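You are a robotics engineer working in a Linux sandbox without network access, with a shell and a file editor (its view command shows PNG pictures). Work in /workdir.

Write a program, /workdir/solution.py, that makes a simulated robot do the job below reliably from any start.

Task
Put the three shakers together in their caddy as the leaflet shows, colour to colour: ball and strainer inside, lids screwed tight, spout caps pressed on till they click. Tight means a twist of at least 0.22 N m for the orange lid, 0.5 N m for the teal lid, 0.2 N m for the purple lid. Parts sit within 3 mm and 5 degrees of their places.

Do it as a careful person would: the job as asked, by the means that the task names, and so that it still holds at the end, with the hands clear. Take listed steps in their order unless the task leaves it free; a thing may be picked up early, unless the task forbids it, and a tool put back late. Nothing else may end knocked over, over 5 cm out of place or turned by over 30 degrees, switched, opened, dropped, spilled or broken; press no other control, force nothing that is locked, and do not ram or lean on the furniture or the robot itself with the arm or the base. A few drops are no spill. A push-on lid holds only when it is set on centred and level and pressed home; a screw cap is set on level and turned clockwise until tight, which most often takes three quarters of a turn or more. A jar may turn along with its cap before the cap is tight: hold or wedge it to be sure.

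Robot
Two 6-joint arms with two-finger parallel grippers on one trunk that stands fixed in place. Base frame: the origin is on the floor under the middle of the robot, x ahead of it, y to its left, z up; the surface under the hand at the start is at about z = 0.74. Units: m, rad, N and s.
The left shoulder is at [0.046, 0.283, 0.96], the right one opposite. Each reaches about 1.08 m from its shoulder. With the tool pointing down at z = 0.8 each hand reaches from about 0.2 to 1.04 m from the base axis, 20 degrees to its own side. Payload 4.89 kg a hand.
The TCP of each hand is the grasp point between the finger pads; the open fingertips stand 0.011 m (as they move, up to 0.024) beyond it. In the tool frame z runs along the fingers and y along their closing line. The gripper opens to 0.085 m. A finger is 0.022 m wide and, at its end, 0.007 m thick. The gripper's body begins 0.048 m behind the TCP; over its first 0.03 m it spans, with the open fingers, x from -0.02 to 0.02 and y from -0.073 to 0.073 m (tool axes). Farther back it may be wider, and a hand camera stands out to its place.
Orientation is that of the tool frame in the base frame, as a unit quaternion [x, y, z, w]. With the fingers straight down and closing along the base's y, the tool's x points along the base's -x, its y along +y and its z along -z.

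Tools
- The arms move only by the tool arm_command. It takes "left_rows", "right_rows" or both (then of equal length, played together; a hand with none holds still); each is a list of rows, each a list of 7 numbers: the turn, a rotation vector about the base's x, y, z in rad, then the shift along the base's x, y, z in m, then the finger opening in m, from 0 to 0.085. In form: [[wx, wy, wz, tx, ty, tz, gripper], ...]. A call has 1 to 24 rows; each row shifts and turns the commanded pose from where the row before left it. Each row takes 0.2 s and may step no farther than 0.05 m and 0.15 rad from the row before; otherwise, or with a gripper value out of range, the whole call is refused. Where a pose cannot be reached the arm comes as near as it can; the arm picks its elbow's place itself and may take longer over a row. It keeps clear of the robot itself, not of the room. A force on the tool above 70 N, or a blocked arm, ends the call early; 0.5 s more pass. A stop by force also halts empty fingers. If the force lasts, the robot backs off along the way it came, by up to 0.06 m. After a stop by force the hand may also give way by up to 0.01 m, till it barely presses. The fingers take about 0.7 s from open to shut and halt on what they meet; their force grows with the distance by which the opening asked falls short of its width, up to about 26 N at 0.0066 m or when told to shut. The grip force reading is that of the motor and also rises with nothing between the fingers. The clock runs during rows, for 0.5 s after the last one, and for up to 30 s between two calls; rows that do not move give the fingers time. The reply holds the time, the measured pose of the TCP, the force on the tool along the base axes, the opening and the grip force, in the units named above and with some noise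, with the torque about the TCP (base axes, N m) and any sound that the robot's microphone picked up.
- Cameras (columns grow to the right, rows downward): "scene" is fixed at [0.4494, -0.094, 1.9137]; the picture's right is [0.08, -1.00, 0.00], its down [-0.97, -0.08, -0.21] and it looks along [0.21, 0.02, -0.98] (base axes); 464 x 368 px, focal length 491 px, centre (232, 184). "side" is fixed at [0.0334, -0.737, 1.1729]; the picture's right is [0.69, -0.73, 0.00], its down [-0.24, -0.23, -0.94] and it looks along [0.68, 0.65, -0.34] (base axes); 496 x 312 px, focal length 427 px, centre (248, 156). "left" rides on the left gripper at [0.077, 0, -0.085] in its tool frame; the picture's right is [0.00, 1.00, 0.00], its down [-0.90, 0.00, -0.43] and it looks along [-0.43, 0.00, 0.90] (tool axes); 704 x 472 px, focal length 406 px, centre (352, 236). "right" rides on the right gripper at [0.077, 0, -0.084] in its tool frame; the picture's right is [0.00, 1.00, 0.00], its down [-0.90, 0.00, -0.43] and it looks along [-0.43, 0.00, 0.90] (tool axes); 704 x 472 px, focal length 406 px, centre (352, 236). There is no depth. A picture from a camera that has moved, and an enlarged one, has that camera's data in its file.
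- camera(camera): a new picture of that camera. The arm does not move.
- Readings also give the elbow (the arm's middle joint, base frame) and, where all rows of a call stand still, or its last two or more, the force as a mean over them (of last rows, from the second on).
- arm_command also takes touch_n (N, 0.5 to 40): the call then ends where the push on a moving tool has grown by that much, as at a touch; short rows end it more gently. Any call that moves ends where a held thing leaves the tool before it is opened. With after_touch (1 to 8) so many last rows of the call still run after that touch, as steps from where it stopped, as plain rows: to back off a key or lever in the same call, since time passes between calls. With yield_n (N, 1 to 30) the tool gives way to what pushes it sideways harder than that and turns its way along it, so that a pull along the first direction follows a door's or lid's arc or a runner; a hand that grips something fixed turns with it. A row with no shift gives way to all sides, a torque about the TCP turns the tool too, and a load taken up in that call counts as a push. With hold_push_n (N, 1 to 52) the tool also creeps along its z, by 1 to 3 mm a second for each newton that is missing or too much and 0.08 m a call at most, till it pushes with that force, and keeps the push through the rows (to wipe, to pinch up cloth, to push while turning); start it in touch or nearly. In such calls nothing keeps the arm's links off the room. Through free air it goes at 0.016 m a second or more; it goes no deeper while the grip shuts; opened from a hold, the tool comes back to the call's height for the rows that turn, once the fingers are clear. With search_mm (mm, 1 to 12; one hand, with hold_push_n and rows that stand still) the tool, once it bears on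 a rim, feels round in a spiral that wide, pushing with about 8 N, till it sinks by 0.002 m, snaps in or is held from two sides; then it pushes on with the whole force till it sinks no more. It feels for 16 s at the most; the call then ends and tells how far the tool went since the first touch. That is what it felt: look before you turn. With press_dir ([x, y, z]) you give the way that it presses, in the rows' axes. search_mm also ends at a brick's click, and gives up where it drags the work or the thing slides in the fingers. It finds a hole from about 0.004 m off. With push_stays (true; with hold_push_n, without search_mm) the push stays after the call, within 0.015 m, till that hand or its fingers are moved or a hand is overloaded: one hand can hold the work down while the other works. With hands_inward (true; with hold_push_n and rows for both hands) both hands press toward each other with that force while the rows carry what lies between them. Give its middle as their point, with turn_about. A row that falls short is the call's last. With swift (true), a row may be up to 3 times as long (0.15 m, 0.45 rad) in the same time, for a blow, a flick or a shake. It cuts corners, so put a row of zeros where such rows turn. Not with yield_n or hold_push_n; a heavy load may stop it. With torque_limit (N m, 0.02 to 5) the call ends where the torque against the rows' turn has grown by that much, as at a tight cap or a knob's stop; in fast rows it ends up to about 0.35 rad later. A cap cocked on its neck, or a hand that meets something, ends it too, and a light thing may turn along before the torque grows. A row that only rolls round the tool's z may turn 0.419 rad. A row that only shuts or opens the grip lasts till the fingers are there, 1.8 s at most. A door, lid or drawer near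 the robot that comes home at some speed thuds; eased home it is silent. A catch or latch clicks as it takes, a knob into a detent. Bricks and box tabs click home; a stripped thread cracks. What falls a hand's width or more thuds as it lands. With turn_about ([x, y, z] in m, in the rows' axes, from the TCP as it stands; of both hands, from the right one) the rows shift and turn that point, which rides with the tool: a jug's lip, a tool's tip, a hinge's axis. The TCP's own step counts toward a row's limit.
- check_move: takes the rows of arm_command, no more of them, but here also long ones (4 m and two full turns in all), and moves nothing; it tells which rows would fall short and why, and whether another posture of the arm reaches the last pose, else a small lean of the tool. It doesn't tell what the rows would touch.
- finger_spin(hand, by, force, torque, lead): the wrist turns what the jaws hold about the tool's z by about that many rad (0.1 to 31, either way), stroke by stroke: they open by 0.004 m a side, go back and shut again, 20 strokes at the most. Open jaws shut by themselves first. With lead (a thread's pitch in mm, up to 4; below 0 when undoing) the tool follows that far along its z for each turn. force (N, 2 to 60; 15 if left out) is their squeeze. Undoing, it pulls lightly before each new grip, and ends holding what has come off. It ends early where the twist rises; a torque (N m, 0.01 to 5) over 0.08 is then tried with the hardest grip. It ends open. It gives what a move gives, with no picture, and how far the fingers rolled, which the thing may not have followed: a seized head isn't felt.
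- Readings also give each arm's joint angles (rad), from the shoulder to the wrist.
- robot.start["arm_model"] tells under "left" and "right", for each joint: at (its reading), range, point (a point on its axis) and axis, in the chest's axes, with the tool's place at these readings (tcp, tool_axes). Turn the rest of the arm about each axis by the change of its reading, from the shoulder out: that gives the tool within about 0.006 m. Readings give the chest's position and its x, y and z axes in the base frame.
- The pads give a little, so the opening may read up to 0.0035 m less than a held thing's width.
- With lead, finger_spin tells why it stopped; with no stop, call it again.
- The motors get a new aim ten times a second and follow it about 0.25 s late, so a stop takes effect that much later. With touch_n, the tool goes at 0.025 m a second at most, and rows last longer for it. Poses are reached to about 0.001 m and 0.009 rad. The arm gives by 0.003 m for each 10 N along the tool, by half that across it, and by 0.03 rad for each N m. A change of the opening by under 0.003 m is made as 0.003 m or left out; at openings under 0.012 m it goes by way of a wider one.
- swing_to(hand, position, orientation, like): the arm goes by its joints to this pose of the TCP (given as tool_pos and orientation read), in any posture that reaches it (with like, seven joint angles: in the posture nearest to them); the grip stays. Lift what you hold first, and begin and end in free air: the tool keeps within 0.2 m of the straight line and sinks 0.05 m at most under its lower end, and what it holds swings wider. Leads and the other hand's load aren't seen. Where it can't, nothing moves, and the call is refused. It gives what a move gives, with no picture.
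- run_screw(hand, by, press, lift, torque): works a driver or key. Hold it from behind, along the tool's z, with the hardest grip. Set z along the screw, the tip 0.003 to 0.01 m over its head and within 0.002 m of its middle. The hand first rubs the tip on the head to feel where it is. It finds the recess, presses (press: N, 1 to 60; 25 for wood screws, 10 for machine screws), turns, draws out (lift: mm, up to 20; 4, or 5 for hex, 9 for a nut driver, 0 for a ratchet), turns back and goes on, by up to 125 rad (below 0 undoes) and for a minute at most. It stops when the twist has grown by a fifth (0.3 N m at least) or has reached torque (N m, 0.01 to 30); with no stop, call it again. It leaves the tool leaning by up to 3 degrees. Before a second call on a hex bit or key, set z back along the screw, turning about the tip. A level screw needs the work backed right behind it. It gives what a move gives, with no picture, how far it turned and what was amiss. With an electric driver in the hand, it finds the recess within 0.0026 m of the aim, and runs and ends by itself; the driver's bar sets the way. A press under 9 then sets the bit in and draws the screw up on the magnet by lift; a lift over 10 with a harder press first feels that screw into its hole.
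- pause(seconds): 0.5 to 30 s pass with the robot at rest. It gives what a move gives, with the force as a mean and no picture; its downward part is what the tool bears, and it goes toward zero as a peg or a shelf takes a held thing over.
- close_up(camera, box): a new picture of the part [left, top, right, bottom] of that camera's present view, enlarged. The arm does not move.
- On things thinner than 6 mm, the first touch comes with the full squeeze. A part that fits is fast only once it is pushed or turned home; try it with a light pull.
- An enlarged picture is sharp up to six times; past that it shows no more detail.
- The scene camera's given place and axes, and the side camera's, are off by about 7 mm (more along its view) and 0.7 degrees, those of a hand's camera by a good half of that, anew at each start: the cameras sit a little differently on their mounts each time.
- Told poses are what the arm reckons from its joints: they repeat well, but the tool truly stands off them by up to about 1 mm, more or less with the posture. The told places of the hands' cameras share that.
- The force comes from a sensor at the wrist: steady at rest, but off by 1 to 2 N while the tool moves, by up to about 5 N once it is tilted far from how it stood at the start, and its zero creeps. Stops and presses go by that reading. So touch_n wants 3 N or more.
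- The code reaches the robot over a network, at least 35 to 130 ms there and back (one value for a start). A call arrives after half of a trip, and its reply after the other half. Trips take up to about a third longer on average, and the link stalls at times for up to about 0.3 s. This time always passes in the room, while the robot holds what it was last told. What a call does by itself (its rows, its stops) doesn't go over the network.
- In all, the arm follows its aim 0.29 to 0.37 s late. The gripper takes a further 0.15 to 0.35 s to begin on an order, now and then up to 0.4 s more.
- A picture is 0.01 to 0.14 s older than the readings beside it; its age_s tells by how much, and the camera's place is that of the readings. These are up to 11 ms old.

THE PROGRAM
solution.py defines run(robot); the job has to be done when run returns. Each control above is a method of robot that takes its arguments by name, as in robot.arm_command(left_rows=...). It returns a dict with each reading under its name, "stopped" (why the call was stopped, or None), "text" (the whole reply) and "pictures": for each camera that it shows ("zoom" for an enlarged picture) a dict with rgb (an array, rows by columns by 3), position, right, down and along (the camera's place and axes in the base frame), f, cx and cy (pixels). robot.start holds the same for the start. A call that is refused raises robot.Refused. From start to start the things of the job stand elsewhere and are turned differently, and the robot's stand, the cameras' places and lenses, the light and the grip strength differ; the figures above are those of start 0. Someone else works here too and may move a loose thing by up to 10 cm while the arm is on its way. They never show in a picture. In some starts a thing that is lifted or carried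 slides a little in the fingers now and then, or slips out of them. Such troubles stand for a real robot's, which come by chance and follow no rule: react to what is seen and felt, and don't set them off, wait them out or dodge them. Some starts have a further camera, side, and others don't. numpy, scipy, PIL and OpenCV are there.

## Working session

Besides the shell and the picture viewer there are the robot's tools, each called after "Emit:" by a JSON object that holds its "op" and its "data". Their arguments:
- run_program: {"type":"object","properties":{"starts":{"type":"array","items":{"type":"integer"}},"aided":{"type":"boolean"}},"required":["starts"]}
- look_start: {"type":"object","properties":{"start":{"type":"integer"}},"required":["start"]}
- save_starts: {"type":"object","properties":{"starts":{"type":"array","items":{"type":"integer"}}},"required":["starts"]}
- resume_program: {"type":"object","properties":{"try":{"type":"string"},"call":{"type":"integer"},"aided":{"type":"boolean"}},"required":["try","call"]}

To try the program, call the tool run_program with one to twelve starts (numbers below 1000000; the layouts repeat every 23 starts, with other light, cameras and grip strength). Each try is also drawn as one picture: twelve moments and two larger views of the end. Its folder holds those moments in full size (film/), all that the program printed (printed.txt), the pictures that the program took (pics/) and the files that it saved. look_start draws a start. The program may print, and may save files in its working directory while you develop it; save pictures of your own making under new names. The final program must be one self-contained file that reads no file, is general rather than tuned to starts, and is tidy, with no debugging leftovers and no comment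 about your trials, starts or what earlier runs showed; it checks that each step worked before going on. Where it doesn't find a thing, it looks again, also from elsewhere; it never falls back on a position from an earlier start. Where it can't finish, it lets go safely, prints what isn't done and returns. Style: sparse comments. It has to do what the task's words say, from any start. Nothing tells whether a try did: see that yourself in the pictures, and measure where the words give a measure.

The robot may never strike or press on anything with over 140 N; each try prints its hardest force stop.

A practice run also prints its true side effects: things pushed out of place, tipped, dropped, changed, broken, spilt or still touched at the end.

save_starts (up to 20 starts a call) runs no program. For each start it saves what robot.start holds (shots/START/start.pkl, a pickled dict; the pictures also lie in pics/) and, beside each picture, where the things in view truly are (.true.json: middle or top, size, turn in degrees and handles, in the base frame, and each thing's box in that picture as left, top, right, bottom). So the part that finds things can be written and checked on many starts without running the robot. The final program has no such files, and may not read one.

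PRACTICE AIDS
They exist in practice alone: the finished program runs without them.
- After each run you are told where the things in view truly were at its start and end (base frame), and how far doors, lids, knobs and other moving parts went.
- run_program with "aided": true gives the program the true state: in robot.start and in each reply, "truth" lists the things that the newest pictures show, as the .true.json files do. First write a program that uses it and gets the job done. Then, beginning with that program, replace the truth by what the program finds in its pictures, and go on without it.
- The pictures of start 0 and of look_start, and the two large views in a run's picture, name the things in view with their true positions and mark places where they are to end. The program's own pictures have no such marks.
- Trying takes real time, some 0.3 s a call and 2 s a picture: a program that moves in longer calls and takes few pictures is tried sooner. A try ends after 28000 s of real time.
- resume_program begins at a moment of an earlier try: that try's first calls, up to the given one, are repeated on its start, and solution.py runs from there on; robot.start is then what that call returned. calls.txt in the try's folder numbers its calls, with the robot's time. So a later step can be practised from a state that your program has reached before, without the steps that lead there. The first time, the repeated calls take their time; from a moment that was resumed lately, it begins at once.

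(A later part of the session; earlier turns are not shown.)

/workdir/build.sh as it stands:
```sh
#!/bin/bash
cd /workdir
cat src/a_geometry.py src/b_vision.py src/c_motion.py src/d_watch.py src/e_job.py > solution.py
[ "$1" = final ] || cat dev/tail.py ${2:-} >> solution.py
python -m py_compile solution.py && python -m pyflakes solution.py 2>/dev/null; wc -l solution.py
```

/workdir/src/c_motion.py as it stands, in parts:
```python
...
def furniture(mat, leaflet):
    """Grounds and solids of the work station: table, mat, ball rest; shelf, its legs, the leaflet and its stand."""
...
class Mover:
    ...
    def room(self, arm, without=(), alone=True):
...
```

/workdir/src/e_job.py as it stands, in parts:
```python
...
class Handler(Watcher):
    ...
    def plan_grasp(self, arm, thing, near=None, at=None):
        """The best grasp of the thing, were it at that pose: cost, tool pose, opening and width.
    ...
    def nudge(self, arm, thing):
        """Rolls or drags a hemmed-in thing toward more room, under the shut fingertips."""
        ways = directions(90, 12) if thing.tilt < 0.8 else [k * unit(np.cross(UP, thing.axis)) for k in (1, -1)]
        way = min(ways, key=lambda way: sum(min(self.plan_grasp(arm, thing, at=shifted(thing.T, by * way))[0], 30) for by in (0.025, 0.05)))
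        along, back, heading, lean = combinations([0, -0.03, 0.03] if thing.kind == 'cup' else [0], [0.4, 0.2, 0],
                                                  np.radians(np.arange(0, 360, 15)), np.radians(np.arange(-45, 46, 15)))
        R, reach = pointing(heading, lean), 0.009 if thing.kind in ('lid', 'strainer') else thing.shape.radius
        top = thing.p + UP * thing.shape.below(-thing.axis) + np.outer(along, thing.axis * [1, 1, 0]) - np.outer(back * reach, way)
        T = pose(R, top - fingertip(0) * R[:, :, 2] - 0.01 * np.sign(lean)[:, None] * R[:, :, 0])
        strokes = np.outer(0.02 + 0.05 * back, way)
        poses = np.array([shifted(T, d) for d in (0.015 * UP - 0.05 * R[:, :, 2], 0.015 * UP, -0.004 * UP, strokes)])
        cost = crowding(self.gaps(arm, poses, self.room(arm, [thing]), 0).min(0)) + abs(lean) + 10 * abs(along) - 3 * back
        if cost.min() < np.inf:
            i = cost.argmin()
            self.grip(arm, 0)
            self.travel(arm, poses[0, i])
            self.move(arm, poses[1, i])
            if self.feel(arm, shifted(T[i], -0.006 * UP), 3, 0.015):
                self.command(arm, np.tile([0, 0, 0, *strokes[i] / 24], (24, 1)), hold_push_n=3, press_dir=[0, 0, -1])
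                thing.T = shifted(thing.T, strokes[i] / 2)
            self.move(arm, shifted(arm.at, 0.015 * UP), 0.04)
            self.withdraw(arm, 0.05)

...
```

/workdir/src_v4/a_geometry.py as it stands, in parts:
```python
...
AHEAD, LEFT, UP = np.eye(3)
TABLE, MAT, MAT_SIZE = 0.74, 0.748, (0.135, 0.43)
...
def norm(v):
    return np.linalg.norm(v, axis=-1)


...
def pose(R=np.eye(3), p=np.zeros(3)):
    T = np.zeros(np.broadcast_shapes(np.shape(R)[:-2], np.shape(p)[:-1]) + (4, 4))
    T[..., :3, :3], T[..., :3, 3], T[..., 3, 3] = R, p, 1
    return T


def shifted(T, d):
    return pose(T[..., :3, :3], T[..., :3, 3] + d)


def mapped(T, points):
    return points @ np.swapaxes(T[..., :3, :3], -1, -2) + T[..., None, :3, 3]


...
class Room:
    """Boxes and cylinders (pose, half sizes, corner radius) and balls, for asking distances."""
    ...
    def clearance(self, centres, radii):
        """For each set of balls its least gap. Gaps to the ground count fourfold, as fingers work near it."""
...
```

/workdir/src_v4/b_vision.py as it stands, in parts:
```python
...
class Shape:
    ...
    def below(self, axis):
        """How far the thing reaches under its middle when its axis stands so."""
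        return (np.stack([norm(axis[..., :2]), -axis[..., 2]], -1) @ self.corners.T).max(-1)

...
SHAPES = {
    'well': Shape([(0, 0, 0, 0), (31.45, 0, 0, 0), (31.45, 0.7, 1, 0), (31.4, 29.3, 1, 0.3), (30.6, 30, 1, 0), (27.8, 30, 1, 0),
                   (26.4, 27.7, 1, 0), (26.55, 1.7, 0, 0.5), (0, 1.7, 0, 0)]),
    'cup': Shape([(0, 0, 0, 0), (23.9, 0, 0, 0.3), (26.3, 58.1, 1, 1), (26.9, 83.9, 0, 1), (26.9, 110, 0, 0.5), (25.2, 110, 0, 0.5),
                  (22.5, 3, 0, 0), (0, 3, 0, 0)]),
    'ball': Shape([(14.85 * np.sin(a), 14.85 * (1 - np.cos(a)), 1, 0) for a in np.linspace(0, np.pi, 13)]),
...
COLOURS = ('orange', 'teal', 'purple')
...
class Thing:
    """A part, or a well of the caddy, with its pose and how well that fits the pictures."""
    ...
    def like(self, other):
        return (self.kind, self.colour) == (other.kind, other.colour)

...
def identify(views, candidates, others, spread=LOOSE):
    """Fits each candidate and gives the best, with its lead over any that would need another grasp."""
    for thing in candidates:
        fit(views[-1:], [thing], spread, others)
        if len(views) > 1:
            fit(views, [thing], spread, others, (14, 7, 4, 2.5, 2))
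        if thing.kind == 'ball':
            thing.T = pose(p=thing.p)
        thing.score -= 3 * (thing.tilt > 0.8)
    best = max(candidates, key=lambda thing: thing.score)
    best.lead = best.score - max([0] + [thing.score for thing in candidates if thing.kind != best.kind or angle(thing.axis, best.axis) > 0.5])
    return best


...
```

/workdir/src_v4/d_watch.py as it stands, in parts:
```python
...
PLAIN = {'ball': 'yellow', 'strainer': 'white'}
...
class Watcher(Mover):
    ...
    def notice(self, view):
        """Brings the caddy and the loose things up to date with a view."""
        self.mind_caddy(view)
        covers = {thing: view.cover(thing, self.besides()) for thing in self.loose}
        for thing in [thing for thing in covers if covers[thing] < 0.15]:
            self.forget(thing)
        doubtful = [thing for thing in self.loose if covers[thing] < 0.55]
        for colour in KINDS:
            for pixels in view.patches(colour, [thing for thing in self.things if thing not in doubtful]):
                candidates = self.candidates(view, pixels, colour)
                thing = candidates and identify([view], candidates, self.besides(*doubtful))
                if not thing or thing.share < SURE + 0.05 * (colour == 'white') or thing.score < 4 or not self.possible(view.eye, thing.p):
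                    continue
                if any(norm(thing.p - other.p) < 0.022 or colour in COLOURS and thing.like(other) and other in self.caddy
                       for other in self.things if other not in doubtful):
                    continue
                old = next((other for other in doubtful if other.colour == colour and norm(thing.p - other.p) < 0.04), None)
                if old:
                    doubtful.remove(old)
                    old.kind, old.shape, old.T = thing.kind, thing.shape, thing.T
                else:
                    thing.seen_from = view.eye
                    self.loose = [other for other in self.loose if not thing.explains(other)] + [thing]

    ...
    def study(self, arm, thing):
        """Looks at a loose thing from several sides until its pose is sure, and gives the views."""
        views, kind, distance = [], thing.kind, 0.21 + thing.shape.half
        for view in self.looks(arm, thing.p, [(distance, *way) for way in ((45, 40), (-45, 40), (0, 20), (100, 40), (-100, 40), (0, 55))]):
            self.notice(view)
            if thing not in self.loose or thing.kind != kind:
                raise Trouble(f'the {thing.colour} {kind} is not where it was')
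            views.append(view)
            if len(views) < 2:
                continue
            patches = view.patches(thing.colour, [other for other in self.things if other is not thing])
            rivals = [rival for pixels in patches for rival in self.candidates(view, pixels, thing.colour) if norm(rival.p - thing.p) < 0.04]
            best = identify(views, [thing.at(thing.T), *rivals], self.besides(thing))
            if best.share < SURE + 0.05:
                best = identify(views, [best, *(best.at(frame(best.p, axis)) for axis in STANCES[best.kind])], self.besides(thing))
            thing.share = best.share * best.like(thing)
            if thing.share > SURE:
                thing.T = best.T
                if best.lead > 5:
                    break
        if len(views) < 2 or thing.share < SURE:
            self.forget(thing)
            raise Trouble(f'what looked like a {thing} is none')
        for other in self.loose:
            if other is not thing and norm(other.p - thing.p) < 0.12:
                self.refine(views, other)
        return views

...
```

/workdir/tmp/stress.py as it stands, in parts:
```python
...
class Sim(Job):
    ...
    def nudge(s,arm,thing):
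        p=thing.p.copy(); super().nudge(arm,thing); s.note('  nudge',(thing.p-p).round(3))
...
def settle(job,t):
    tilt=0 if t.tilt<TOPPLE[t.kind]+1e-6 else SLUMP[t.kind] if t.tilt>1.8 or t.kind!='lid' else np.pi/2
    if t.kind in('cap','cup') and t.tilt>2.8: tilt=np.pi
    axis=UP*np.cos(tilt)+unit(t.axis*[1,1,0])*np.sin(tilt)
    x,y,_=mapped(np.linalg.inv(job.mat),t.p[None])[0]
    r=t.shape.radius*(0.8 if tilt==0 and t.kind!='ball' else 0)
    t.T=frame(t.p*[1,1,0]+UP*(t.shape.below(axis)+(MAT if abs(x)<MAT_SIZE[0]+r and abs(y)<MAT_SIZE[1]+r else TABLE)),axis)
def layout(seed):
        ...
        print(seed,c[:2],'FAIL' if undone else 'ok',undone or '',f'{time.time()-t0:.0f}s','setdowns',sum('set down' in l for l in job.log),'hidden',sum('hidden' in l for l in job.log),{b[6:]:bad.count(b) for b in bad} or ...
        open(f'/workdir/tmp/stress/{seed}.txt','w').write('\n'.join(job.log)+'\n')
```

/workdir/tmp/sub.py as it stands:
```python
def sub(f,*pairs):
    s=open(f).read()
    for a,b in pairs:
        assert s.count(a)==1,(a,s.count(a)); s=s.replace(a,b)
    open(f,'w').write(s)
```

```bash
cd /workdir && cat > tmp/e1.py <<'EOF'
import sys; sys.path.insert(0,'/workdir/tmp')
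from sub import sub
sub('src/d_watch.py',
("""                old = next((other for other in doubtful if other.colour == colour and norm(thing.p - other.p) < 0.04), None)
""","""                old = next((other for other in doubtful if other.colour == colour and norm(thing.p - other.p) < 0.04
                            or colour in COLOURS and thing.like(other)), None)
"""),
("""        for other in self.loose:
            if other is not thing and norm(other.p - thing.p) < 0.12:
""","""        self.loose = [other for other in self.loose if other is thing or norm(other.p - thing.p) > 0.02]
        for other in self.loose:
            if other is not thing and norm(other.p - thing.p) < 0.12:
"""))
sub('src/b_vision.py',
("""        thing.score -= 3 * (thing.tilt > 0.8)
""","""        if len(views) > 1 and thing.p[2] - thing.shape.below(thing.axis) < TABLE - 0.008:
            thing.score, thing.share = -99, 0
        thing.score -= 3 * (thing.tilt > 0.8)
"""))
EOF
python tmp/e1.py; cat > tmp/t17.py <<'EOF'
import sys; sys.path.insert(0,'/workdir/tmp')
from stress import *
kind=sys.argv[1]; side=1 if kind in('cup','strainer') else -1
job,c=layout(202); job.leaflet=shifted(job.mat,0.165*AHEAD); arm=job.left if side>0 else job.right
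r=SHAPES[kind].radius
for x in (-r-0.002,0.0,0.015,0.03,0.045,0.06,0.09,0.12):
    o=''
    for y in ((0.0,0.1,0.19) if x<0 else (9,9,9))+tuple(0.19+r+d for d in (0.002,0.008,0.014,0.02,0.026,0.032,0.04)):
        t=Thing(kind,PLAIN.get(kind,'teal'),pose(p=mapped(job.leaflet,np.array([[x,side*y,0]]))[0])); settle(job,t); job.loose=[t]
        gr,so=furniture(job.mat,job.leaflet); room=Room([],so,(np.zeros((1,3)),0)); pts=mapped(t.T,t.shape.cloud)
        if y>1 or room.clearance(pts[None],np.zeros(len(pts)))[0]<0: o+=' -'; continue
        for a in job.arms: a.at=a.rest
        k=0
        try:
            while k<3 and job.plan_grasp(arm,t)[1] is None:
                p=t.p.copy(); job.nudge(arm,t); k=k+1 if norm(t.p-p)>0 else 9
            o+=' '+('X' if k>=3 else str(k))
        except Trouble: o+=' P'
    print(f'{x:6.3f}',o,flush=True)
EOF
export OMP_NUM_THREADS=1 OPENBLAS_NUM_THREADS=1; time python tmp/t17.py ball; cat tmp/s0.txt | awk '$1>233' | grep -v "hidden 0 $"
```

```text
-0.017  0 0 0 0 0 0 0 0 0 0
 0.000  - - - - - - 0 0 0 0
 0.015  - - - - - - 0 0 0 0
 0.030  - - - X X X 0 0 0 0
 0.045  - - - X X 0 0 0 0 0
 0.060  - - - X 0 0 0 0 0 0
 0.090  - - - 0 0 0 0 0 0 0
 0.120  - - - 0 0 0 0 0 0 0
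234 [ 0.695 -0.07 ] ok  93s setdowns 1 hidden 0 {'there is no room to grasp the yellow ball': 1}
real	0m54.129s
user	0m52.023s
sys	0m1.581s
```

```bash
cd /workdir && sed -i 's/np.radians(np.arange(-45, 46, 15)))/np.radians(np.arange(-60, 61, 15)))/' src/e_job.py; export OMP_NUM_THREADS=1 OPENBLAS_NUM_THREADS=1; for k in ball cap lid strainer cup; do echo $k; timeout 200 python tmp/t17.py $k; done
```

```text
ball
-0.017  0 0 0 0 0 0 0 0 0 0
 0.000  - - - - - - 0 0 0 0
 0.015  - - - - - - 0 0 0 0
 0.030  - - - X X X 0 0 0 0
 0.045  - - - X X 0 0 0 0 0
 0.060  - - - 1 0 0 0 0 0 0
 0.090  - - - 0 0 0 0 0 0 0
 0.120  - - - 0 0 0 0 0 0 0
cap
-0.015  0 0 0 0 0 0 0 0 0 0
 0.000  - - - - - - 0 0 0 0
 0.015  - - - - - - 0 0 0 0
 0.030  - - - X X X 0 0 0 0
 0.045  - - - X X 0 0 0 0 0
 0.060  - - - 1 1 0 0 0 0 0
 0.090  - - - 0 0 0 0 0 0 0
 0.120  - - - 0 0 0 0 0 0 0
lid
-0.033  0 0 0 0 0 0 0 0 0 0
 0.000  - - - - - - 0 0 0 0
 0.015  - - - - - - 0 0 0 0
 0.030  - - - - - - 0 0 0 0
 0.045  - - - - 0 0 0 0 0 0
 0.060  - - - 0 0 0 0 0 0 0
 0.090  - - - 0 0 0 0 0 0 0
 0.120  - - - 0 0 0 0 0 0 0
strainer
-0.029  0 0 0 0 0 0 0 0 0 0
 0.000  - - - - - - 0 0 0 0
 0.015  - - - - - - 0 0 0 0
 0.030  - - - - 0 0 0 0 0 0
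 0.045  - - - 0 0 0 0 0 0 0
 0.060  - - - 0 0 0 0 0 0 0
 0.090  - - - 0 0 0 0 0 0 0
 0.120  - - - 0 0 0 0 0 0 0
cup
-0.029  0 0 0 0 0 0 0 0 0 0
 0.000  - - - 0 0 0 0 0 0 0
 0.015  - - - - - 0 0 0 0 0
 0.030  - - - - - - 0 0 0 0
 0.045  - - - - - - 0 0 0 0
 0.060  - - - - - - 0 0 0 0
 0.090  - - - - 0 0 0 0 0 0
 0.120  - - - 0 0 0 0 0 0 0
```

```bash
cd /workdir && cat tmp/s0.txt | awk '$1>234' | grep -v "hidden 0 $"; wc -l tmp/s0.txt; pkill -f stress.py; ./build.sh
```

```text
41 tmp/s0.txt
1628 solution.py
```

Emit:
{"op": "run_program", "data": {"starts": [50023,50004,50005,50006,50007,50010,50011,50014,50016,50019,50021,50022]}}

```text
start 50023: the program ran to its end; ended at 1127 s after 623 calls; force stops 0; side effects: none; picture: runs/027_start50023/film.png
truly, at the start (base frame, m): shaker caddy middle [0.645, -0.12, 0.766], turned -90.0 degrees; orange shaker cup middle [0.561, -0.054, 0.803], turned -95.0 degrees; mixing ball middle [0.496, -0.162, 0.755], turned -147.0 degrees; white strainer middle [0.469, 0.004, 0.751], turned 38.0 degrees; teal shaker cup middle [0.887, 0.118, 0.765], turned 83.0 degrees; mixing ball middle [0.557, -0.185, 0.763], turned -178.0 degrees; white strainer middle [0.954, 0.255, 0.752], turned 180.0 degrees; purple shaker cup middle [0.537, 0.156, 0.803], turned -44.0 degrees; mixing ball middle [0.757, -0.602, 0.755], turned 107.0 degrees; white strainer middle [0.712, 0.252, 0.759], turned 26.0 degrees; orange lid middle [0.503, -0.416, 0.767], turned 35.0 degrees; orange spout cap middle [0.59, -0.582, 0.749], turned -82.0 degrees; teal lid middle [0.769, -0.523, 0.77], turned -57.0 degrees; teal spout cap middle [0.37, -0.511, 0.749], turned -79.0 degrees; purple lid middle [0.743, -0.366, 0.77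], turned -134.0 degrees; purple spout cap middle [0.483, -0.223, 0.749], turned 46.0 degrees
truly, at the end (base frame, m): shaker caddy middle [0.646, -0.121, 0.766], turned -90.0 degrees; orange shaker cup middle [0.647, -0.026, 0.809], turned 164.0 degrees; mixing ball middle [0.648, -0.019, 0.773], turned 41.0 degrees; white strainer middle [0.646, -0.216, 0.867], turned -66.0 degrees; teal shaker cup middle [0.645, -0.12, 0.809], turned -135.0 degrees; mixing ball middle [0.651, -0.12, 0.773], turned -1.0 degrees; white strainer middle [0.646, -0.025, 0.867], turned 57.0 degrees; purple shaker cup middle [0.647, -0.216, 0.809], turned -162.0 degrees; mixing ball middle [0.643, -0.221, 0.773], turned 23.0 degrees; white strainer middle [0.645, -0.119, 0.867], turned -122.0 degrees; orange lid middle [0.647, -0.026, 0.874], turned 69.0 degrees; orange spout cap middle [0.647, -0.026, 0.893], turned -53.0 degrees; teal lid middle [0.645, -0.12, 0.875], turned -52.0 degrees; teal spout cap middle [0.645, -0.12, 0.893], turned -66.0 degrees; purple lid middle [0.647, -0.216, 0.874], turned -107.0 degrees; purple spout cap middle [0.647, -0.216, 0.893], turned 18.0 degrees
there is no room to grasp the teal cup
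orange shaker: done, lid tight at 0.75 N m
teal shaker: done, lid tight at 0.89 N m
purple shaker: done, lid tight at 0.67 N m
[sim 1127 s, calls 624, pictures 127, real 1548 s, cpu 102 s]

start 50004: the program ran to its end; ended at 943 s after 536 calls; force stops 0; side effects: none; picture: runs/027_start50004/film.png
truly, at the start (base frame, m): shaker caddy middle [0.584, -0.152, 0.766], turned -91.0 degrees; orange shaker cup middle [0.584, 0.24, 0.803], turned 74.0 degrees; mixing ball middle [0.518, -0.389, 0.763], turned -104.0 degrees; white strainer middle [0.525, 0.047, 0.759], turned -55.0 degrees; teal shaker cup middle [0.672, 0.253, 0.803], turned 156.0 degrees; mixing ball middle [0.709, -0.412, 0.763], turned -115.0 degrees; white strainer middle [0.42, -0.027, 0.751], turned -173.0 degrees; purple shaker cup middle [0.658, 0.088, 0.803], turned -53.0 degrees; mixing ball middle [0.63, -0.415, 0.763], turned 120.0 degrees; white strainer middle [0.512, 0.154, 0.759], turned 110.0 degrees; orange lid middle [0.657, -0.49, 0.77], turned -154.0 degrees; orange spout cap middle [0.664, -0.235, 0.757], turned 87.0 degrees; teal lid middle [0.766, -0.52, 0.762], turned -144.0 degrees; teal spout cap middle [0.676, -0.337, 0.757], turned -128.0 degrees; purple lid middle [0.493, -0.661, 0.762], turned -176.0 degrees; purple spout cap middle [0.538, -0.327, 0.757], turned -169.0 degrees
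truly, at the end (base frame, m): shaker caddy middle [0.584, -0.153, 0.766], turned -91.0 degrees; orange shaker cup middle [0.588, -0.059, 0.809], turned -57.0 degrees; mixing ball middle [0.588, -0.156, 0.773], turned 105.0 degrees; white strainer middle [0.585, -0.153, 0.867], turned -167.0 degrees; teal shaker cup middle [0.585, -0.153, 0.809], turned -5.0 degrees; mixing ball middle [0.585, -0.254, 0.773], turned 103.0 degrees; white strainer middle [0.582, -0.249, 0.867], turned 94.0 degrees; purple shaker cup middle [0.582, -0.249, 0.809], turned 166.0 degrees; mixing ball middle [0.586, -0.06, 0.773], turned -3.0 degrees; white strainer middle [0.588, -0.059, 0.867], turned -7.0 degrees; orange lid middle [0.588, -0.059, 0.874], turned -118.0 degrees; orange spout cap middle [0.588, -0.059, 0.893], turned -49.0 degrees; teal lid middle [0.585, -0.153, 0.875], turned -126.0 degrees; teal spout cap middle [0.585, -0.153, 0.893], turned -136.0 degrees; purple lid middle [0.582, -0.249, 0.874], turned -139.0 degrees; purple spout cap middle [0.582, -0.249, 0.893], turned 175.0 degrees
orange shaker: done, lid tight at 0.95 N m
teal shaker: done, lid tight at 0.89 N m
purple shaker: done, lid tight at 0.69 N m
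[sim 942 s, calls 537, pictures 115, real 1375 s, cpu 75 s]

start 50005: the program ran to its end; ended at 950 s after 545 calls; force stops 0; side effects: none; picture: runs/027_start50005/film.png
truly, at the start (base frame, m): shaker caddy middle [0.645, -0.07, 0.766], turned -90.0 degrees; orange shaker cup middle [0.865, 0.284, 0.795], turned -67.0 degrees; mixing ball middle [0.568, -0.421, 0.763], turned -4.0 degrees; white strainer middle [0.476, 0.102, 0.751], turned -115.0 degrees; teal shaker cup middle [0.707, 0.333, 0.803], turned -104.0 degrees; mixing ball middle [0.596, -0.534, 0.755], turned -18.0 degrees; white strainer middle [0.544, -0.024, 0.759], turned -38.0 degrees; purple shaker cup middle [0.746, 0.062, 0.803], turned -76.0 degrees; mixing ball middle [0.509, -0.423, 0.755], turned 96.0 degrees; white strainer middle [0.581, 0.355, 0.759], turned -132.0 degrees; orange lid middle [0.734, -0.499, 0.77], turned 28.0 degrees; orange spout cap middle [0.597, -0.474, 0.757], turned -14.0 degrees; teal lid middle [0.748, -0.267, 0.77], turned 96.0 degrees; teal spout cap middle [0.543, -0.49, 0.757], turned 116.0 degrees; purple lid middle [0.758, -0.362, 0.77], turned 81.0 degrees; purple spout cap middle [0.54, -0.118, 0.757], turned -62.0 degrees
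truly, at the end (base frame, m): shaker caddy middle [0.647, -0.07, 0.766], turned -90.0 degrees; orange shaker cup middle [0.648, 0.026, 0.809], turned 129.0 degrees; mixing ball middle [0.649, -0.066, 0.773], turned -144.0 degrees; white strainer middle [0.648, 0.026, 0.867], turned 142.0 degrees; teal shaker cup middle [0.648, -0.069, 0.809], turned 87.0 degrees; mixing ball middle [0.647, -0.165, 0.773], turned -127.0 degrees; white strainer middle [0.646, -0.164, 0.867], turned -144.0 degrees; purple shaker cup middle [0.646, -0.164, 0.809], turned 165.0 degrees; mixing ball middle [0.648, 0.02, 0.773], turned -36.0 degrees; white strainer middle [0.647, -0.069, 0.867], turned 88.0 degrees; orange lid middle [0.648, 0.026, 0.874], turned 66.0 degrees; orange spout cap middle [0.648, 0.026, 0.893], turned -10.0 degrees; teal lid middle [0.648, -0.069, 0.875], turned 72.0 degrees; teal spout cap middle [0.648, -0.069, 0.893], turned 129.0 degrees; purple lid middle [0.646, -0.164, 0.874], turned 106.0 degrees; purple spout cap middle [0.646, -0.164, 0.893], turned -91.0 degrees
orange shaker: done, lid tight at 0.65 N m
teal shaker: done, lid tight at 0.88 N m
purple shaker: done, lid tight at 0.64 N m
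[sim 950 s, calls 546, pictures 121, real 1383 s, cpu 79 s]

start 50006: the program ran to its end; ended at 1096 s after 580 calls; force stops 0; side effects: none; picture: runs/027_start50006/film.png
truly, at the start (base frame, m): shaker caddy middle [0.595, -0.07, 0.766], turned -90.0 degrees; orange shaker cup middle [0.637, 0.304, 0.803], turned -15.0 degrees; mixing ball middle [0.676, -0.032, 0.763], turned 133.0 degrees; white strainer middle [0.529, 0.115, 0.759], turned -166.0 degrees; teal shaker cup middle [0.523, 0.436, 0.795], turned 137.0 degrees; mixing ball middle [0.585, -0.451, 0.767], turned -57.0 degrees; white strainer middle [0.477, -0.049, 0.759], turned -126.0 degrees; purple shaker cup middle [0.66, 0.118, 0.803], turned 104.0 degrees; mixing ball middle [0.541, -0.248, 0.763], turned 91.0 degrees; white strainer middle [0.529, 0.31, 0.759], turned 14.0 degrees; orange lid middle [0.734, -0.525, 0.767], turned -171.0 degrees; orange spout cap middle [0.756, -0.394, 0.753], turned -44.0 degrees; teal lid middle [0.688, -0.275, 0.77], turned -90.0 degrees; teal spout cap middle [0.55, -0.355, 0.757], turned 12.0 degrees; purple lid middle [0.397, -0.261, 0.762], turned 88.0 degrees; purple spout cap middle [0.601, -0.241, 0.757], turned 96.0 degrees
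truly, at the end (base frame, m): shaker caddy middle [0.596, -0.07, 0.766], turned -90.0 degrees; orange shaker cup middle [0.597, 0.025, 0.809], turned 177.0 degrees; mixing ball middle [0.596, -0.159, 0.773], turned 15.0 degrees; white strainer middle [0.597, 0.026, 0.867], turned 85.0 degrees; teal shaker cup middle [0.595, -0.069, 0.809], turned -16.0 degrees; mixing ball middle [0.6, -0.065, 0.773], turned 152.0 degrees; white strainer middle [0.595, -0.07, 0.867], turned 129.0 degrees; purple shaker cup middle [0.596, -0.165, 0.809], turned -46.0 degrees; mixing ball middle [0.603, 0.029, 0.773], turned -83.0 degrees; white strainer middle [0.596, -0.165, 0.867], turned -124.0 degrees; orange lid middle [0.597, 0.025, 0.874], turned -156.0 degrees; orange spout cap middle [0.597, 0.025, 0.893], turned -52.0 degrees; teal lid middle [0.595, -0.069, 0.875], turned -71.0 degrees; teal spout cap middle [0.595, -0.069, 0.893], turned -20.0 degrees; purple lid middle [0.596, -0.165, 0.874], turned 65.0 degrees; purple spout cap middle [0.596, -0.165, 0.893], turned 50.0 degrees
the teal cap is not seen well in the hand
orange shaker: done, lid tight at 0.68 N m
teal shaker: done, lid tight at 0.88 N m
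purple shaker: done, lid tight at 0.60 N m
[sim 1096 s, calls 581, pictures 122, real 1534 s, cpu 92 s]

start 50007: the program ran to its end; ended at 1088 s after 619 calls; force stops 0; side effects: none; picture: runs/027_start50007/film.png
truly, at the start (base frame, m): shaker caddy middle [0.695, 0.03, 0.766], turned -90.0 degrees; orange shaker cup middle [0.496, 0.122, 0.766], turned 89.0 degrees; mixing ball middle [0.55, -0.139, 0.755], turned 172.0 degrees; white strainer middle [0.486, 0.208, 0.751], turned 21.0 degrees; teal shaker cup middle [0.789, 0.445, 0.803], turned -90.0 degrees; mixing ball middle [0.728, -0.119, 0.763], turned -17.0 degrees; white strainer middle [0.648, 0.25, 0.759], turned -23.0 degrees; purple shaker cup middle [0.712, 0.444, 0.803], turned 13.0 degrees; mixing ball middle [0.839, -0.331, 0.763], turned -99.0 degrees; white strainer middle [0.752, 0.359, 0.759], turned -74.0 degrees; orange lid middle [0.673, -0.415, 0.768], turned 75.0 degrees; orange spout cap middle [0.838, -0.437, 0.749], turned 153.0 degrees; teal lid middle [0.788, -0.175, 0.77], turned -90.0 degrees; teal spout cap middle [0.565, -0.309, 0.753], turned -163.0 degrees; purple lid middle [0.764, -0.322, 0.77], turned -178.0 degrees; purple spout cap middle [0.564, -0.354, 0.753], turned -61.0 degrees
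truly, at the end (base frame, m): shaker caddy middle [0.695, 0.029, 0.766], turned -90.0 degrees; orange shaker cup middle [0.696, 0.125, 0.809], turned 83.0 degrees; mixing ball middle [0.699, 0.119, 0.773], turned 5.0 degrees; white strainer middle [0.696, 0.028, 0.867], turned -112.0 degrees; teal shaker cup middle [0.695, 0.028, 0.809], turned 134.0 degrees; mixing ball middle [0.698, -0.067, 0.773], turned 90.0 degrees; white strainer middle [0.697, 0.124, 0.867], turned -150.0 degrees; purple shaker cup middle [0.695, -0.065, 0.809], turned -138.0 degrees; mixing ball middle [0.693, 0.022, 0.773], turned 102.0 degrees; white strainer middle [0.696, -0.065, 0.867], turned 143.0 degrees; orange lid middle [0.696, 0.125, 0.874], turned 109.0 degrees; orange spout cap middle [0.696, 0.125, 0.893], turned 156.0 degrees; teal lid middle [0.695, 0.028, 0.875], turned -113.0 degrees; teal spout cap middle [0.695, 0.028, 0.893], turned -178.0 degrees; purple lid middle [0.695, -0.065, 0.874], turned -151.0 degrees; purple spout cap middle [0.695, -0.065, 0.893], turned -117.0 degrees
the right arm stopped in row 8 (right hand): the held thing left the tool; the commanded pose is now the measured one
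orange shaker: done, lid tight at 0.74 N m
teal shaker: done, lid tight at 0.88 N m
purple shaker: done, lid tight at 0.75 N m
[sim 1088 s, calls 620, pictures 131, real 1520 s, cpu 98 s]

start 50010: the program ran to its end; ended at 959 s after 538 calls; force stops 0; side effects: none; picture: runs/027_start50010/film.png
truly, at the start (base frame, m): shaker caddy middle [0.638, -0.121, 0.766], turned -89.0 degrees; orange shaker cup middle [0.546, -0.115, 0.803], turned 148.0 degrees; mixing ball middle [0.578, -0.43, 0.763], turned 39.0 degrees; white strainer middle [0.502, 0.211, 0.756], turned -98.0 degrees; teal shaker cup middle [0.823, 0.242, 0.795], turned 159.0 degrees; mixing ball middle [0.79, -0.404, 0.763], turned 23.0 degrees; white strainer middle [0.441, -0.004, 0.751], turned -1.0 degrees; purple shaker cup middle [0.668, 0.104, 0.803], turned 27.0 degrees; mixing ball middle [0.537, -0.274, 0.763], turned -70.0 degrees; white strainer middle [0.708, 0.289, 0.759], turned -170.0 degrees; orange lid middle [0.506, -0.435, 0.768], turned -92.0 degrees; orange spout cap middle [0.894, -0.529, 0.749], turned -172.0 degrees; teal lid middle [0.738, -0.309, 0.77], turned 116.0 degrees; teal spout cap middle [0.724, -0.417, 0.757], turned 17.0 degrees; purple lid middle [0.58, -0.627, 0.762], turned 73.0 degrees; purple spout cap middle [0.722, -0.147, 0.757], turned -142.0 degrees
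truly, at the end (base frame, m): shaker caddy middle [0.639, -0.121, 0.766], turned -90.0 degrees; orange shaker cup middle [0.64, -0.026, 0.809], turned 57.0 degrees; mixing ball middle [0.641, -0.208, 0.773], turned -99.0 degrees; white strainer middle [0.64, -0.026, 0.867], turned 147.0 degrees; teal shaker cup middle [0.639, -0.12, 0.809], turned -13.0 degrees; mixing ball middle [0.64, -0.02, 0.773], turned -121.0 degrees; white strainer middle [0.638, -0.119, 0.867], turned -106.0 degrees; purple shaker cup middle [0.641, -0.215, 0.809], turned -97.0 degrees; mixing ball middle [0.64, -0.113, 0.773], turned 122.0 degrees; white strainer middle [0.641, -0.215, 0.867], turned 53.0 degrees; orange lid middle [0.64, -0.026, 0.874], turned -54.0 degrees; orange spout cap middle [0.64, -0.026, 0.893], turned -159.0 degrees; teal lid middle [0.639, -0.12, 0.875], turned 142.0 degrees; teal spout cap middle [0.639, -0.12, 0.893], turned 14.0 degrees; purple lid middle [0.641, -0.215, 0.874], turned 125.0 degrees; purple spout cap middle [0.641, -0.215, 0.893], turned 154.0 degrees
orange shaker: done, lid tight at 0.63 N m
teal shaker: done, lid tight at 0.89 N m
purple shaker: done, lid tight at 0.60 N m
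[sim 959 s, calls 539, pictures 115, real 1401 s, cpu 80 s]

start 50011: the program ran to its end; ended at 1051 s after 583 calls; force stops 0; side effects: none; picture: runs/027_start50011/film.png
truly, at the start (base frame, m): shaker caddy middle [0.595, 0.03, 0.766], turned -90.0 degrees; orange shaker cup middle [0.508, 0.536, 0.795], turned 48.0 degrees; mixing ball middle [0.44, -0.15, 0.755], turned -44.0 degrees; white strainer middle [0.863, 0.396, 0.751], turned 28.0 degrees; teal shaker cup middle [0.813, 0.511, 0.795], turned -56.0 degrees; mixing ball middle [0.495, 0.06, 0.763], turned -160.0 degrees; white strainer middle [0.598, 0.257, 0.759], turned 150.0 degrees; purple shaker cup middle [0.84, 0.292, 0.766], turned -86.0 degrees; mixing ball middle [0.741, -0.098, 0.763], turned 129.0 degrees; white strainer middle [0.506, 0.251, 0.759], turned 175.0 degrees; orange lid middle [0.683, -0.412, 0.768], turned 26.0 degrees; orange spout cap middle [0.572, -0.451, 0.749], turned -65.0 degrees; teal lid middle [0.722, -0.264, 0.77], turned 110.0 degrees; teal spout cap middle [0.714, -0.04, 0.757], turned 117.0 degrees; purple lid middle [0.451, -0.074, 0.767], turned 92.0 degrees; purple spout cap middle [0.647, -0.321, 0.757], turned 94.0 degrees
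truly, at the end (base frame, m): shaker caddy middle [0.596, 0.03, 0.766], turned -90.0 degrees; orange shaker cup middle [0.598, 0.126, 0.809], turned -118.0 degrees; mixing ball middle [0.601, 0.126, 0.773], turned 122.0 degrees; white strainer middle [0.597, -0.066, 0.867], turned -113.0 degrees; teal shaker cup middle [0.597, 0.029, 0.809], turned 116.0 degrees; mixing ball middle [0.6, -0.064, 0.773], turned 99.0 degrees; white strainer middle [0.597, 0.029, 0.867], turned 16.0 degrees; purple shaker cup middle [0.597, -0.065, 0.809], turned -136.0 degrees; mixing ball middle [0.602, 0.026, 0.773], turned -24.0 degrees; white strainer middle [0.598, 0.127, 0.867], turned 49.0 degrees; orange lid middle [0.598, 0.126, 0.874], turned 53.0 degrees; orange spout cap middle [0.598, 0.126, 0.893], turned -62.0 degrees; teal lid middle [0.597, 0.029, 0.875], turned 129.0 degrees; teal spout cap middle [0.597, 0.029, 0.893], turned 64.0 degrees; purple lid middle [0.597, -0.065, 0.874], turned 56.0 degrees; purple spout cap middle [0.597, -0.065, 0.893], turned 80.0 degrees
the orange lid has moved
orange shaker: done, lid tight at 0.62 N m
teal shaker: done, lid tight at 0.88 N m
purple shaker: done, lid tight at 0.72 N m
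[sim 1050 s, calls 584, pictures 124, real 1487 s, cpu 88 s]

start 50014: the program ran to its end; ended at 1092 s after 612 calls; force stops 0; side effects: none; picture: runs/027_start50014/film.png
truly, at the start (base frame, m): shaker caddy middle [0.645, -0.07, 0.766], turned -90.0 degrees; orange shaker cup middle [0.617, 0.174, 0.803], turned -116.0 degrees; mixing ball middle [0.669, -0.528, 0.755], turned -96.0 degrees; white strainer middle [0.675, 0.446, 0.751], turned -123.0 degrees; teal shaker cup middle [0.611, 0.293, 0.803], turned 73.0 degrees; mixing ball middle [0.75, -0.244, 0.763], turned 83.0 degrees; white strainer middle [0.55, 0.45, 0.751], turned 1.0 degrees; purple shaker cup middle [0.742, 0.093, 0.803], turned 123.0 degrees; mixing ball middle [0.811, -0.46, 0.755], turned 174.0 degrees; white strainer middle [0.858, 0.262, 0.751], turned 8.0 degrees; orange lid middle [0.808, -0.327, 0.768], turned 97.0 degrees; orange spout cap middle [0.71, -0.414, 0.757], turned -107.0 degrees; teal lid middle [0.385, -0.273, 0.762], turned 167.0 degrees; teal spout cap middle [0.516, -0.445, 0.754], turned -160.0 degrees; purple lid middle [0.745, -0.115, 0.77], turned 76.0 degrees; purple spout cap middle [0.549, 0.036, 0.757], turned 142.0 degrees
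truly, at the end (base frame, m): shaker caddy middle [0.645, -0.071, 0.766], turned -90.0 degrees; orange shaker cup middle [0.646, 0.024, 0.809], turned 147.0 degrees; mixing ball middle [0.651, -0.073, 0.773], turned 162.0 degrees; white strainer middle [0.645, -0.166, 0.867], turned 83.0 degrees; teal shaker cup middle [0.646, -0.07, 0.809], turned -106.0 degrees; mixing ball middle [0.646, -0.172, 0.773], turned -78.0 degrees; white strainer middle [0.645, 0.024, 0.867], turned -121.0 degrees; purple shaker cup middle [0.645, -0.165, 0.809], turned -4.0 degrees; mixing ball middle [0.641, 0.025, 0.773], turned 58.0 degrees; white strainer middle [0.645, -0.071, 0.867], turned -144.0 degrees; orange lid middle [0.646, 0.024, 0.874], turned 101.0 degrees; orange spout cap middle [0.646, 0.024, 0.893], turned -110.0 degrees; teal lid middle [0.646, -0.07, 0.875], turned 168.0 degrees; teal spout cap middle [0.646, -0.07, 0.893], turned -169.0 degrees; purple lid middle [0.645, -0.165, 0.874], turned 173.0 degrees; purple spout cap middle [0.645, -0.165, 0.893], turned -175.0 degrees
the left arm stopped in row 5 (left hand): the held thing left the tool; the commanded pose is now the measured one
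orange shaker: done, lid tight at 0.65 N m
teal shaker: done, lid tight at 0.90 N m
purple shaker: done, lid tight at 0.64 N m
[sim 1092 s, calls 613, pictures 138, real 1538 s, cpu 96 s]

start 50016: the program ran to its end; ended at 1424 s after 714 calls; force stops 0; side effects: none; picture: runs/027_start50016/film.png
truly, at the start (base frame, m): shaker caddy middle [0.595, -0.12, 0.766], turned -90.0 degrees; orange shaker cup middle [0.48, -0.058, 0.803], turned 153.0 degrees; mixing ball middle [0.489, -0.377, 0.763], turned 94.0 degrees; white strainer middle [0.849, 0.13, 0.751], turned -90.0 degrees; teal shaker cup middle [0.394, 0.135, 0.766], turned 87.0 degrees; mixing ball middle [0.441, -0.356, 0.755], turned 81.0 degrees; white strainer middle [0.703, -0.014, 0.759], turned 176.0 degrees; purple shaker cup middle [0.43, 0.359, 0.795], turned 61.0 degrees; mixing ball middle [0.495, -0.313, 0.763], turned 114.0 degrees; white strainer middle [0.631, 0.318, 0.757], turned 42.0 degrees; orange lid middle [0.746, -0.554, 0.767], turned -137.0 degrees; orange spout cap middle [0.756, -0.426, 0.753], turned -47.0 degrees; teal lid middle [0.693, -0.31, 0.77], turned 100.0 degrees; teal spout cap middle [0.546, -0.352, 0.757], turned -103.0 degrees; purple lid middle [0.488, -0.549, 0.768], turned -87.0 degrees; purple spout cap middle [0.349, -0.224, 0.749], turned -112.0 degrees
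truly, at the end (base frame, m): shaker caddy middle [0.596, -0.12, 0.766], turned -90.0 degrees; orange shaker cup middle [0.596, -0.026, 0.809], turned -160.0 degrees; mixing ball middle [0.596, -0.218, 0.773], turned -54.0 degrees; white strainer middle [0.656, -0.021, 0.76], turned -20.0 degrees; teal shaker cup middle [0.597, -0.12, 0.809], turned 42.0 degrees; mixing ball middle [0.597, -0.026, 0.773], turned 76.0 degrees; white strainer middle [0.596, -0.214, 0.867], turned 65.0 degrees; purple shaker cup middle [0.596, -0.215, 0.809], turned 105.0 degrees; mixing ball middle [0.596, -0.12, 0.773], turned -73.0 degrees; white strainer middle [0.596, -0.12, 0.867], turned -101.0 degrees; orange lid middle [0.746, -0.554, 0.767], turned -137.0 degrees; orange spout cap middle [0.756, -0.426, 0.753], turned -47.0 degrees; teal lid middle [0.597, -0.12, 0.875], turned 125.0 degrees; teal spout cap middle [0.597, -0.12, 0.893], turned -111.0 degrees; purple lid middle [0.596, -0.215, 0.874], turned -68.0 degrees; purple spout cap middle [0.596, -0.215, 0.893], turned -151.0 degrees
the left arm stopped in row 8 (left hand): the held thing left the tool; the commanded pose is now the measured one
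the left arm stopped in row 13 (left hand): the held thing left the tool; the commanded pose is now the measured one
the left arm stopped in row 18 (left hand): the held thing left the tool; the commanded pose is now the measured one
there is no room to grasp the white strainer
there is no room to grasp the white strainer
there is no room to grasp the white strainer
there is no room to grasp the white strainer
there is no room to grasp the white strainer
there is no room to grasp the white strainer
there is no room to grasp the white strainer
there is no room to grasp the white strainer
there is no room to grasp the white strainer
there is no room to grasp the white strainer
there is no room to grasp the white strainer
there is no room to grasp the white strainer
there is no room to grasp the white strainer
there is no room to grasp the white strainer
there is no room to grasp the white strainer
orange shaker: not done: strainer, lid, twist, cap, click
teal shaker: done, lid tight at 0.88 N m
purple shaker: done, lid tight at 0.60 N m
[sim 1424 s, calls 715, pictures 160, real 1744 s, cpu 200 s]

start 50019: the program ran to its end; ended at 1034 s after 583 calls; force stops 0; side effects: none; picture: runs/027_start50019/film.png
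truly, at the start (base frame, m): shaker caddy middle [0.595, -0.07, 0.766], turned -90.0 degrees; orange shaker cup middle [0.822, 0.233, 0.766], turned 96.0 degrees; mixing ball middle [0.487, -0.073, 0.763], turned -22.0 degrees; white strainer middle [0.481, 0.017, 0.759], turned -29.0 degrees; teal shaker cup middle [0.732, 0.291, 0.803], turned 163.0 degrees; mixing ball middle [0.76, -0.472, 0.755], turned -25.0 degrees; white strainer middle [0.331, 0.05, 0.751], turned -109.0 degrees; purple shaker cup middle [0.658, 0.147, 0.803], turned 54.0 degrees; mixing ball middle [0.454, -0.27, 0.755], turned -174.0 degrees; white strainer middle [0.686, 0.426, 0.751], turned 48.0 degrees; orange lid middle [0.682, -0.363, 0.77], turned 75.0 degrees; orange spout cap middle [0.384, -0.431, 0.749], turned 158.0 degrees; teal lid middle [0.403, -0.186, 0.762], turned -29.0 degrees; teal spout cap middle [0.466, -0.468, 0.754], turned 157.0 degrees; purple lid middle [0.822, -0.392, 0.762], turned -100.0 degrees; purple spout cap middle [0.695, -0.453, 0.757], turned 77.0 degrees
truly, at the end (base frame, m): shaker caddy middle [0.596, -0.071, 0.766], turned -90.0 degrees; orange shaker cup middle [0.597, 0.025, 0.809], turned -75.0 degrees; mixing ball middle [0.603, 0.026, 0.773], turned 149.0 degrees; white strainer middle [0.597, -0.071, 0.867], turned -126.0 degrees; teal shaker cup middle [0.598, -0.071, 0.809], turned 26.0 degrees; mixing ball middle [0.595, -0.171, 0.773], turned -175.0 degrees; white strainer middle [0.597, -0.166, 0.867], turned 161.0 degrees; purple shaker cup middle [0.597, -0.165, 0.809], turned -100.0 degrees; mixing ball middle [0.598, -0.073, 0.773], turned 22.0 degrees; white strainer middle [0.597, 0.025, 0.867], turned -97.0 degrees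; orange lid middle [0.597, 0.025, 0.874], turned 104.0 degrees; orange spout cap middle [0.597, 0.025, 0.893], turned 155.0 degrees; teal lid middle [0.598, -0.071, 0.875], turned -23.0 degrees; teal spout cap middle [0.598, -0.071, 0.893], turned 134.0 degrees; purple lid middle [0.597, -0.165, 0.874], turned -110.0 degrees; purple spout cap middle [0.597, -0.165, 0.893], turned 77.0 degrees
the fingers missed the purple cap
orange shaker: done, lid tight at 0.71 N m
teal shaker: done, lid tight at 0.88 N m
purple shaker: done, lid tight at 0.73 N m
[sim 1034 s, calls 584, pictures 125, real 1434 s, cpu 92 s]

start 50021: the program ran to its end; ended at 1137 s after 610 calls; force stops 0; side effects: none; picture: runs/027_start50021/film.png
truly, at the start (base frame, m): shaker caddy middle [0.695, -0.12, 0.766], turned -90.0 degrees; orange shaker cup middle [0.582, 0.287, 0.803], turned 150.0 degrees; mixing ball middle [0.751, -0.299, 0.763], turned 145.0 degrees; white strainer middle [0.761, 0.372, 0.751], turned -103.0 degrees; teal shaker cup middle [0.751, 0.275, 0.803], turned 77.0 degrees; mixing ball middle [0.561, -0.252, 0.755], turned -72.0 degrees; white strainer middle [0.862, 0.184, 0.755], turned 14.0 degrees; purple shaker cup middle [0.784, -0.124, 0.803], turned 172.0 degrees; mixing ball middle [0.584, -0.374, 0.763], turned -113.0 degrees; white strainer middle [0.577, 0.113, 0.759], turned -153.0 degrees; orange lid middle [0.642, -0.563, 0.768], turned 81.0 degrees; orange spout cap middle [0.448, -0.249, 0.749], turned -140.0 degrees; teal lid middle [0.762, -0.386, 0.77], turned 6.0 degrees; teal spout cap middle [0.603, -0.14, 0.757], turned -175.0 degrees; purple lid middle [0.849, -0.56, 0.767], turned -162.0 degrees; purple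 spout cap middle [0.609, -0.202, 0.757], turned 45.0 degrees
truly, at the end (base frame, m): shaker caddy middle [0.696, -0.12, 0.766], turned -90.0 degrees; orange shaker cup middle [0.697, -0.026, 0.809], turned 22.0 degrees; mixing ball middle [0.696, -0.216, 0.773], turned 10.0 degrees; white strainer middle [0.697, -0.026, 0.867], turned 115.0 degrees; teal shaker cup middle [0.696, -0.121, 0.809], turned -135.0 degrees; mixing ball middle [0.697, -0.026, 0.773], turned 139.0 degrees; white strainer middle [0.697, -0.217, 0.867], turned 47.0 degrees; purple shaker cup middle [0.697, -0.216, 0.809], turned -25.0 degrees; mixing ball middle [0.698, -0.119, 0.773], turned 87.0 degrees; white strainer middle [0.696, -0.121, 0.867], turned 77.0 degrees; orange lid middle [0.697, -0.026, 0.874], turned 135.0 degrees; orange spout cap middle [0.697, -0.026, 0.893], turned -169.0 degrees; teal lid middle [0.696, -0.121, 0.875], turned 33.0 degrees; teal spout cap middle [0.696, -0.121, 0.893], turned -141.0 degrees; purple lid middle [0.697, -0.216, 0.874], turned -118.0 degrees; purple spout cap middle [0.697, -0.216, 0.893], turned 18.0 degrees
the fingers missed the white strainer
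orange shaker: done, lid tight at 0.87 N m
teal shaker: done, lid tight at 0.90 N m
purple shaker: done, lid tight at 0.59 N m
[sim 1137 s, calls 611, pictures 135, real 1526 s, cpu 102 s]

start 50022: the program ran to its end; ended at 1083 s after 613 calls; force stops 0; side effects: none; picture: runs/027_start50022/film.png
truly, at the start (base frame, m): shaker caddy middle [0.595, -0.17, 0.766], turned -90.0 degrees; orange shaker cup middle [0.517, 0.072, 0.803], turned -149.0 degrees; mixing ball middle [0.589, -0.351, 0.763], turned 38.0 degrees; white strainer middle [0.77, 0.113, 0.751], turned 23.0 degrees; teal shaker cup middle [0.613, 0.342, 0.795], turned -125.0 degrees; mixing ball middle [0.699, -0.23, 0.763], turned 131.0 degrees; white strainer middle [0.468, -0.181, 0.757], turned 30.0 degrees; purple shaker cup middle [0.422, -0.017, 0.795], turned 73.0 degrees; mixing ball middle [0.598, -0.465, 0.768], turned -26.0 degrees; white strainer middle [0.514, 0.209, 0.759], turned -4.0 degrees; orange lid middle [0.744, -0.555, 0.77], turned -143.0 degrees; orange spout cap middle [0.366, -0.41, 0.749], turned 18.0 degrees; teal lid middle [0.45, -0.379, 0.767], turned -83.0 degrees; teal spout cap middle [0.699, -0.315, 0.757], turned -150.0 degrees; purple lid middle [0.691, -0.398, 0.77], turned 84.0 degrees; purple spout cap middle [0.489, -0.25, 0.757], turned 80.0 degrees
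truly, at the end (base frame, m): shaker caddy middle [0.596, -0.17, 0.766], turned -90.0 degrees; orange shaker cup middle [0.597, -0.074, 0.809], turned 100.0 degrees; mixing ball middle [0.598, -0.176, 0.773], turned -139.0 degrees; white strainer middle [0.597, -0.265, 0.867], turned -83.0 degrees; teal shaker cup middle [0.597, -0.169, 0.809], turned 92.0 degrees; mixing ball middle [0.597, -0.268, 0.773], turned -71.0 degrees; white strainer middle [0.597, -0.075, 0.867], turned -146.0 degrees; purple shaker cup middle [0.597, -0.265, 0.809], turned -21.0 degrees; mixing ball middle [0.599, -0.08, 0.773], turned 179.0 degrees; white strainer middle [0.598, -0.169, 0.867], turned -74.0 degrees; orange lid middle [0.597, -0.074, 0.874], turned -92.0 degrees; orange spout cap middle [0.597, -0.074, 0.893], turned 15.0 degrees; teal lid middle [0.597, -0.169, 0.875], turned -59.0 degrees; teal spout cap middle [0.597, -0.169, 0.893], turned -170.0 degrees; purple lid middle [0.597, -0.265, 0.874], turned 90.0 degrees; purple spout cap middle [0.597, -0.265, 0.893], turned 64.0 degrees
the left arm stopped in row 11 (left hand): the held thing left the tool; the commanded pose is now the measured one
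the purple lid has moved
orange shaker: done, lid tight at 0.63 N m
teal shaker: done, lid tight at 0.95 N m
purple shaker: done, lid tight at 0.83 N m
[sim 1083 s, calls 614, pictures 144, real 1481 s, cpu 91 s]
```

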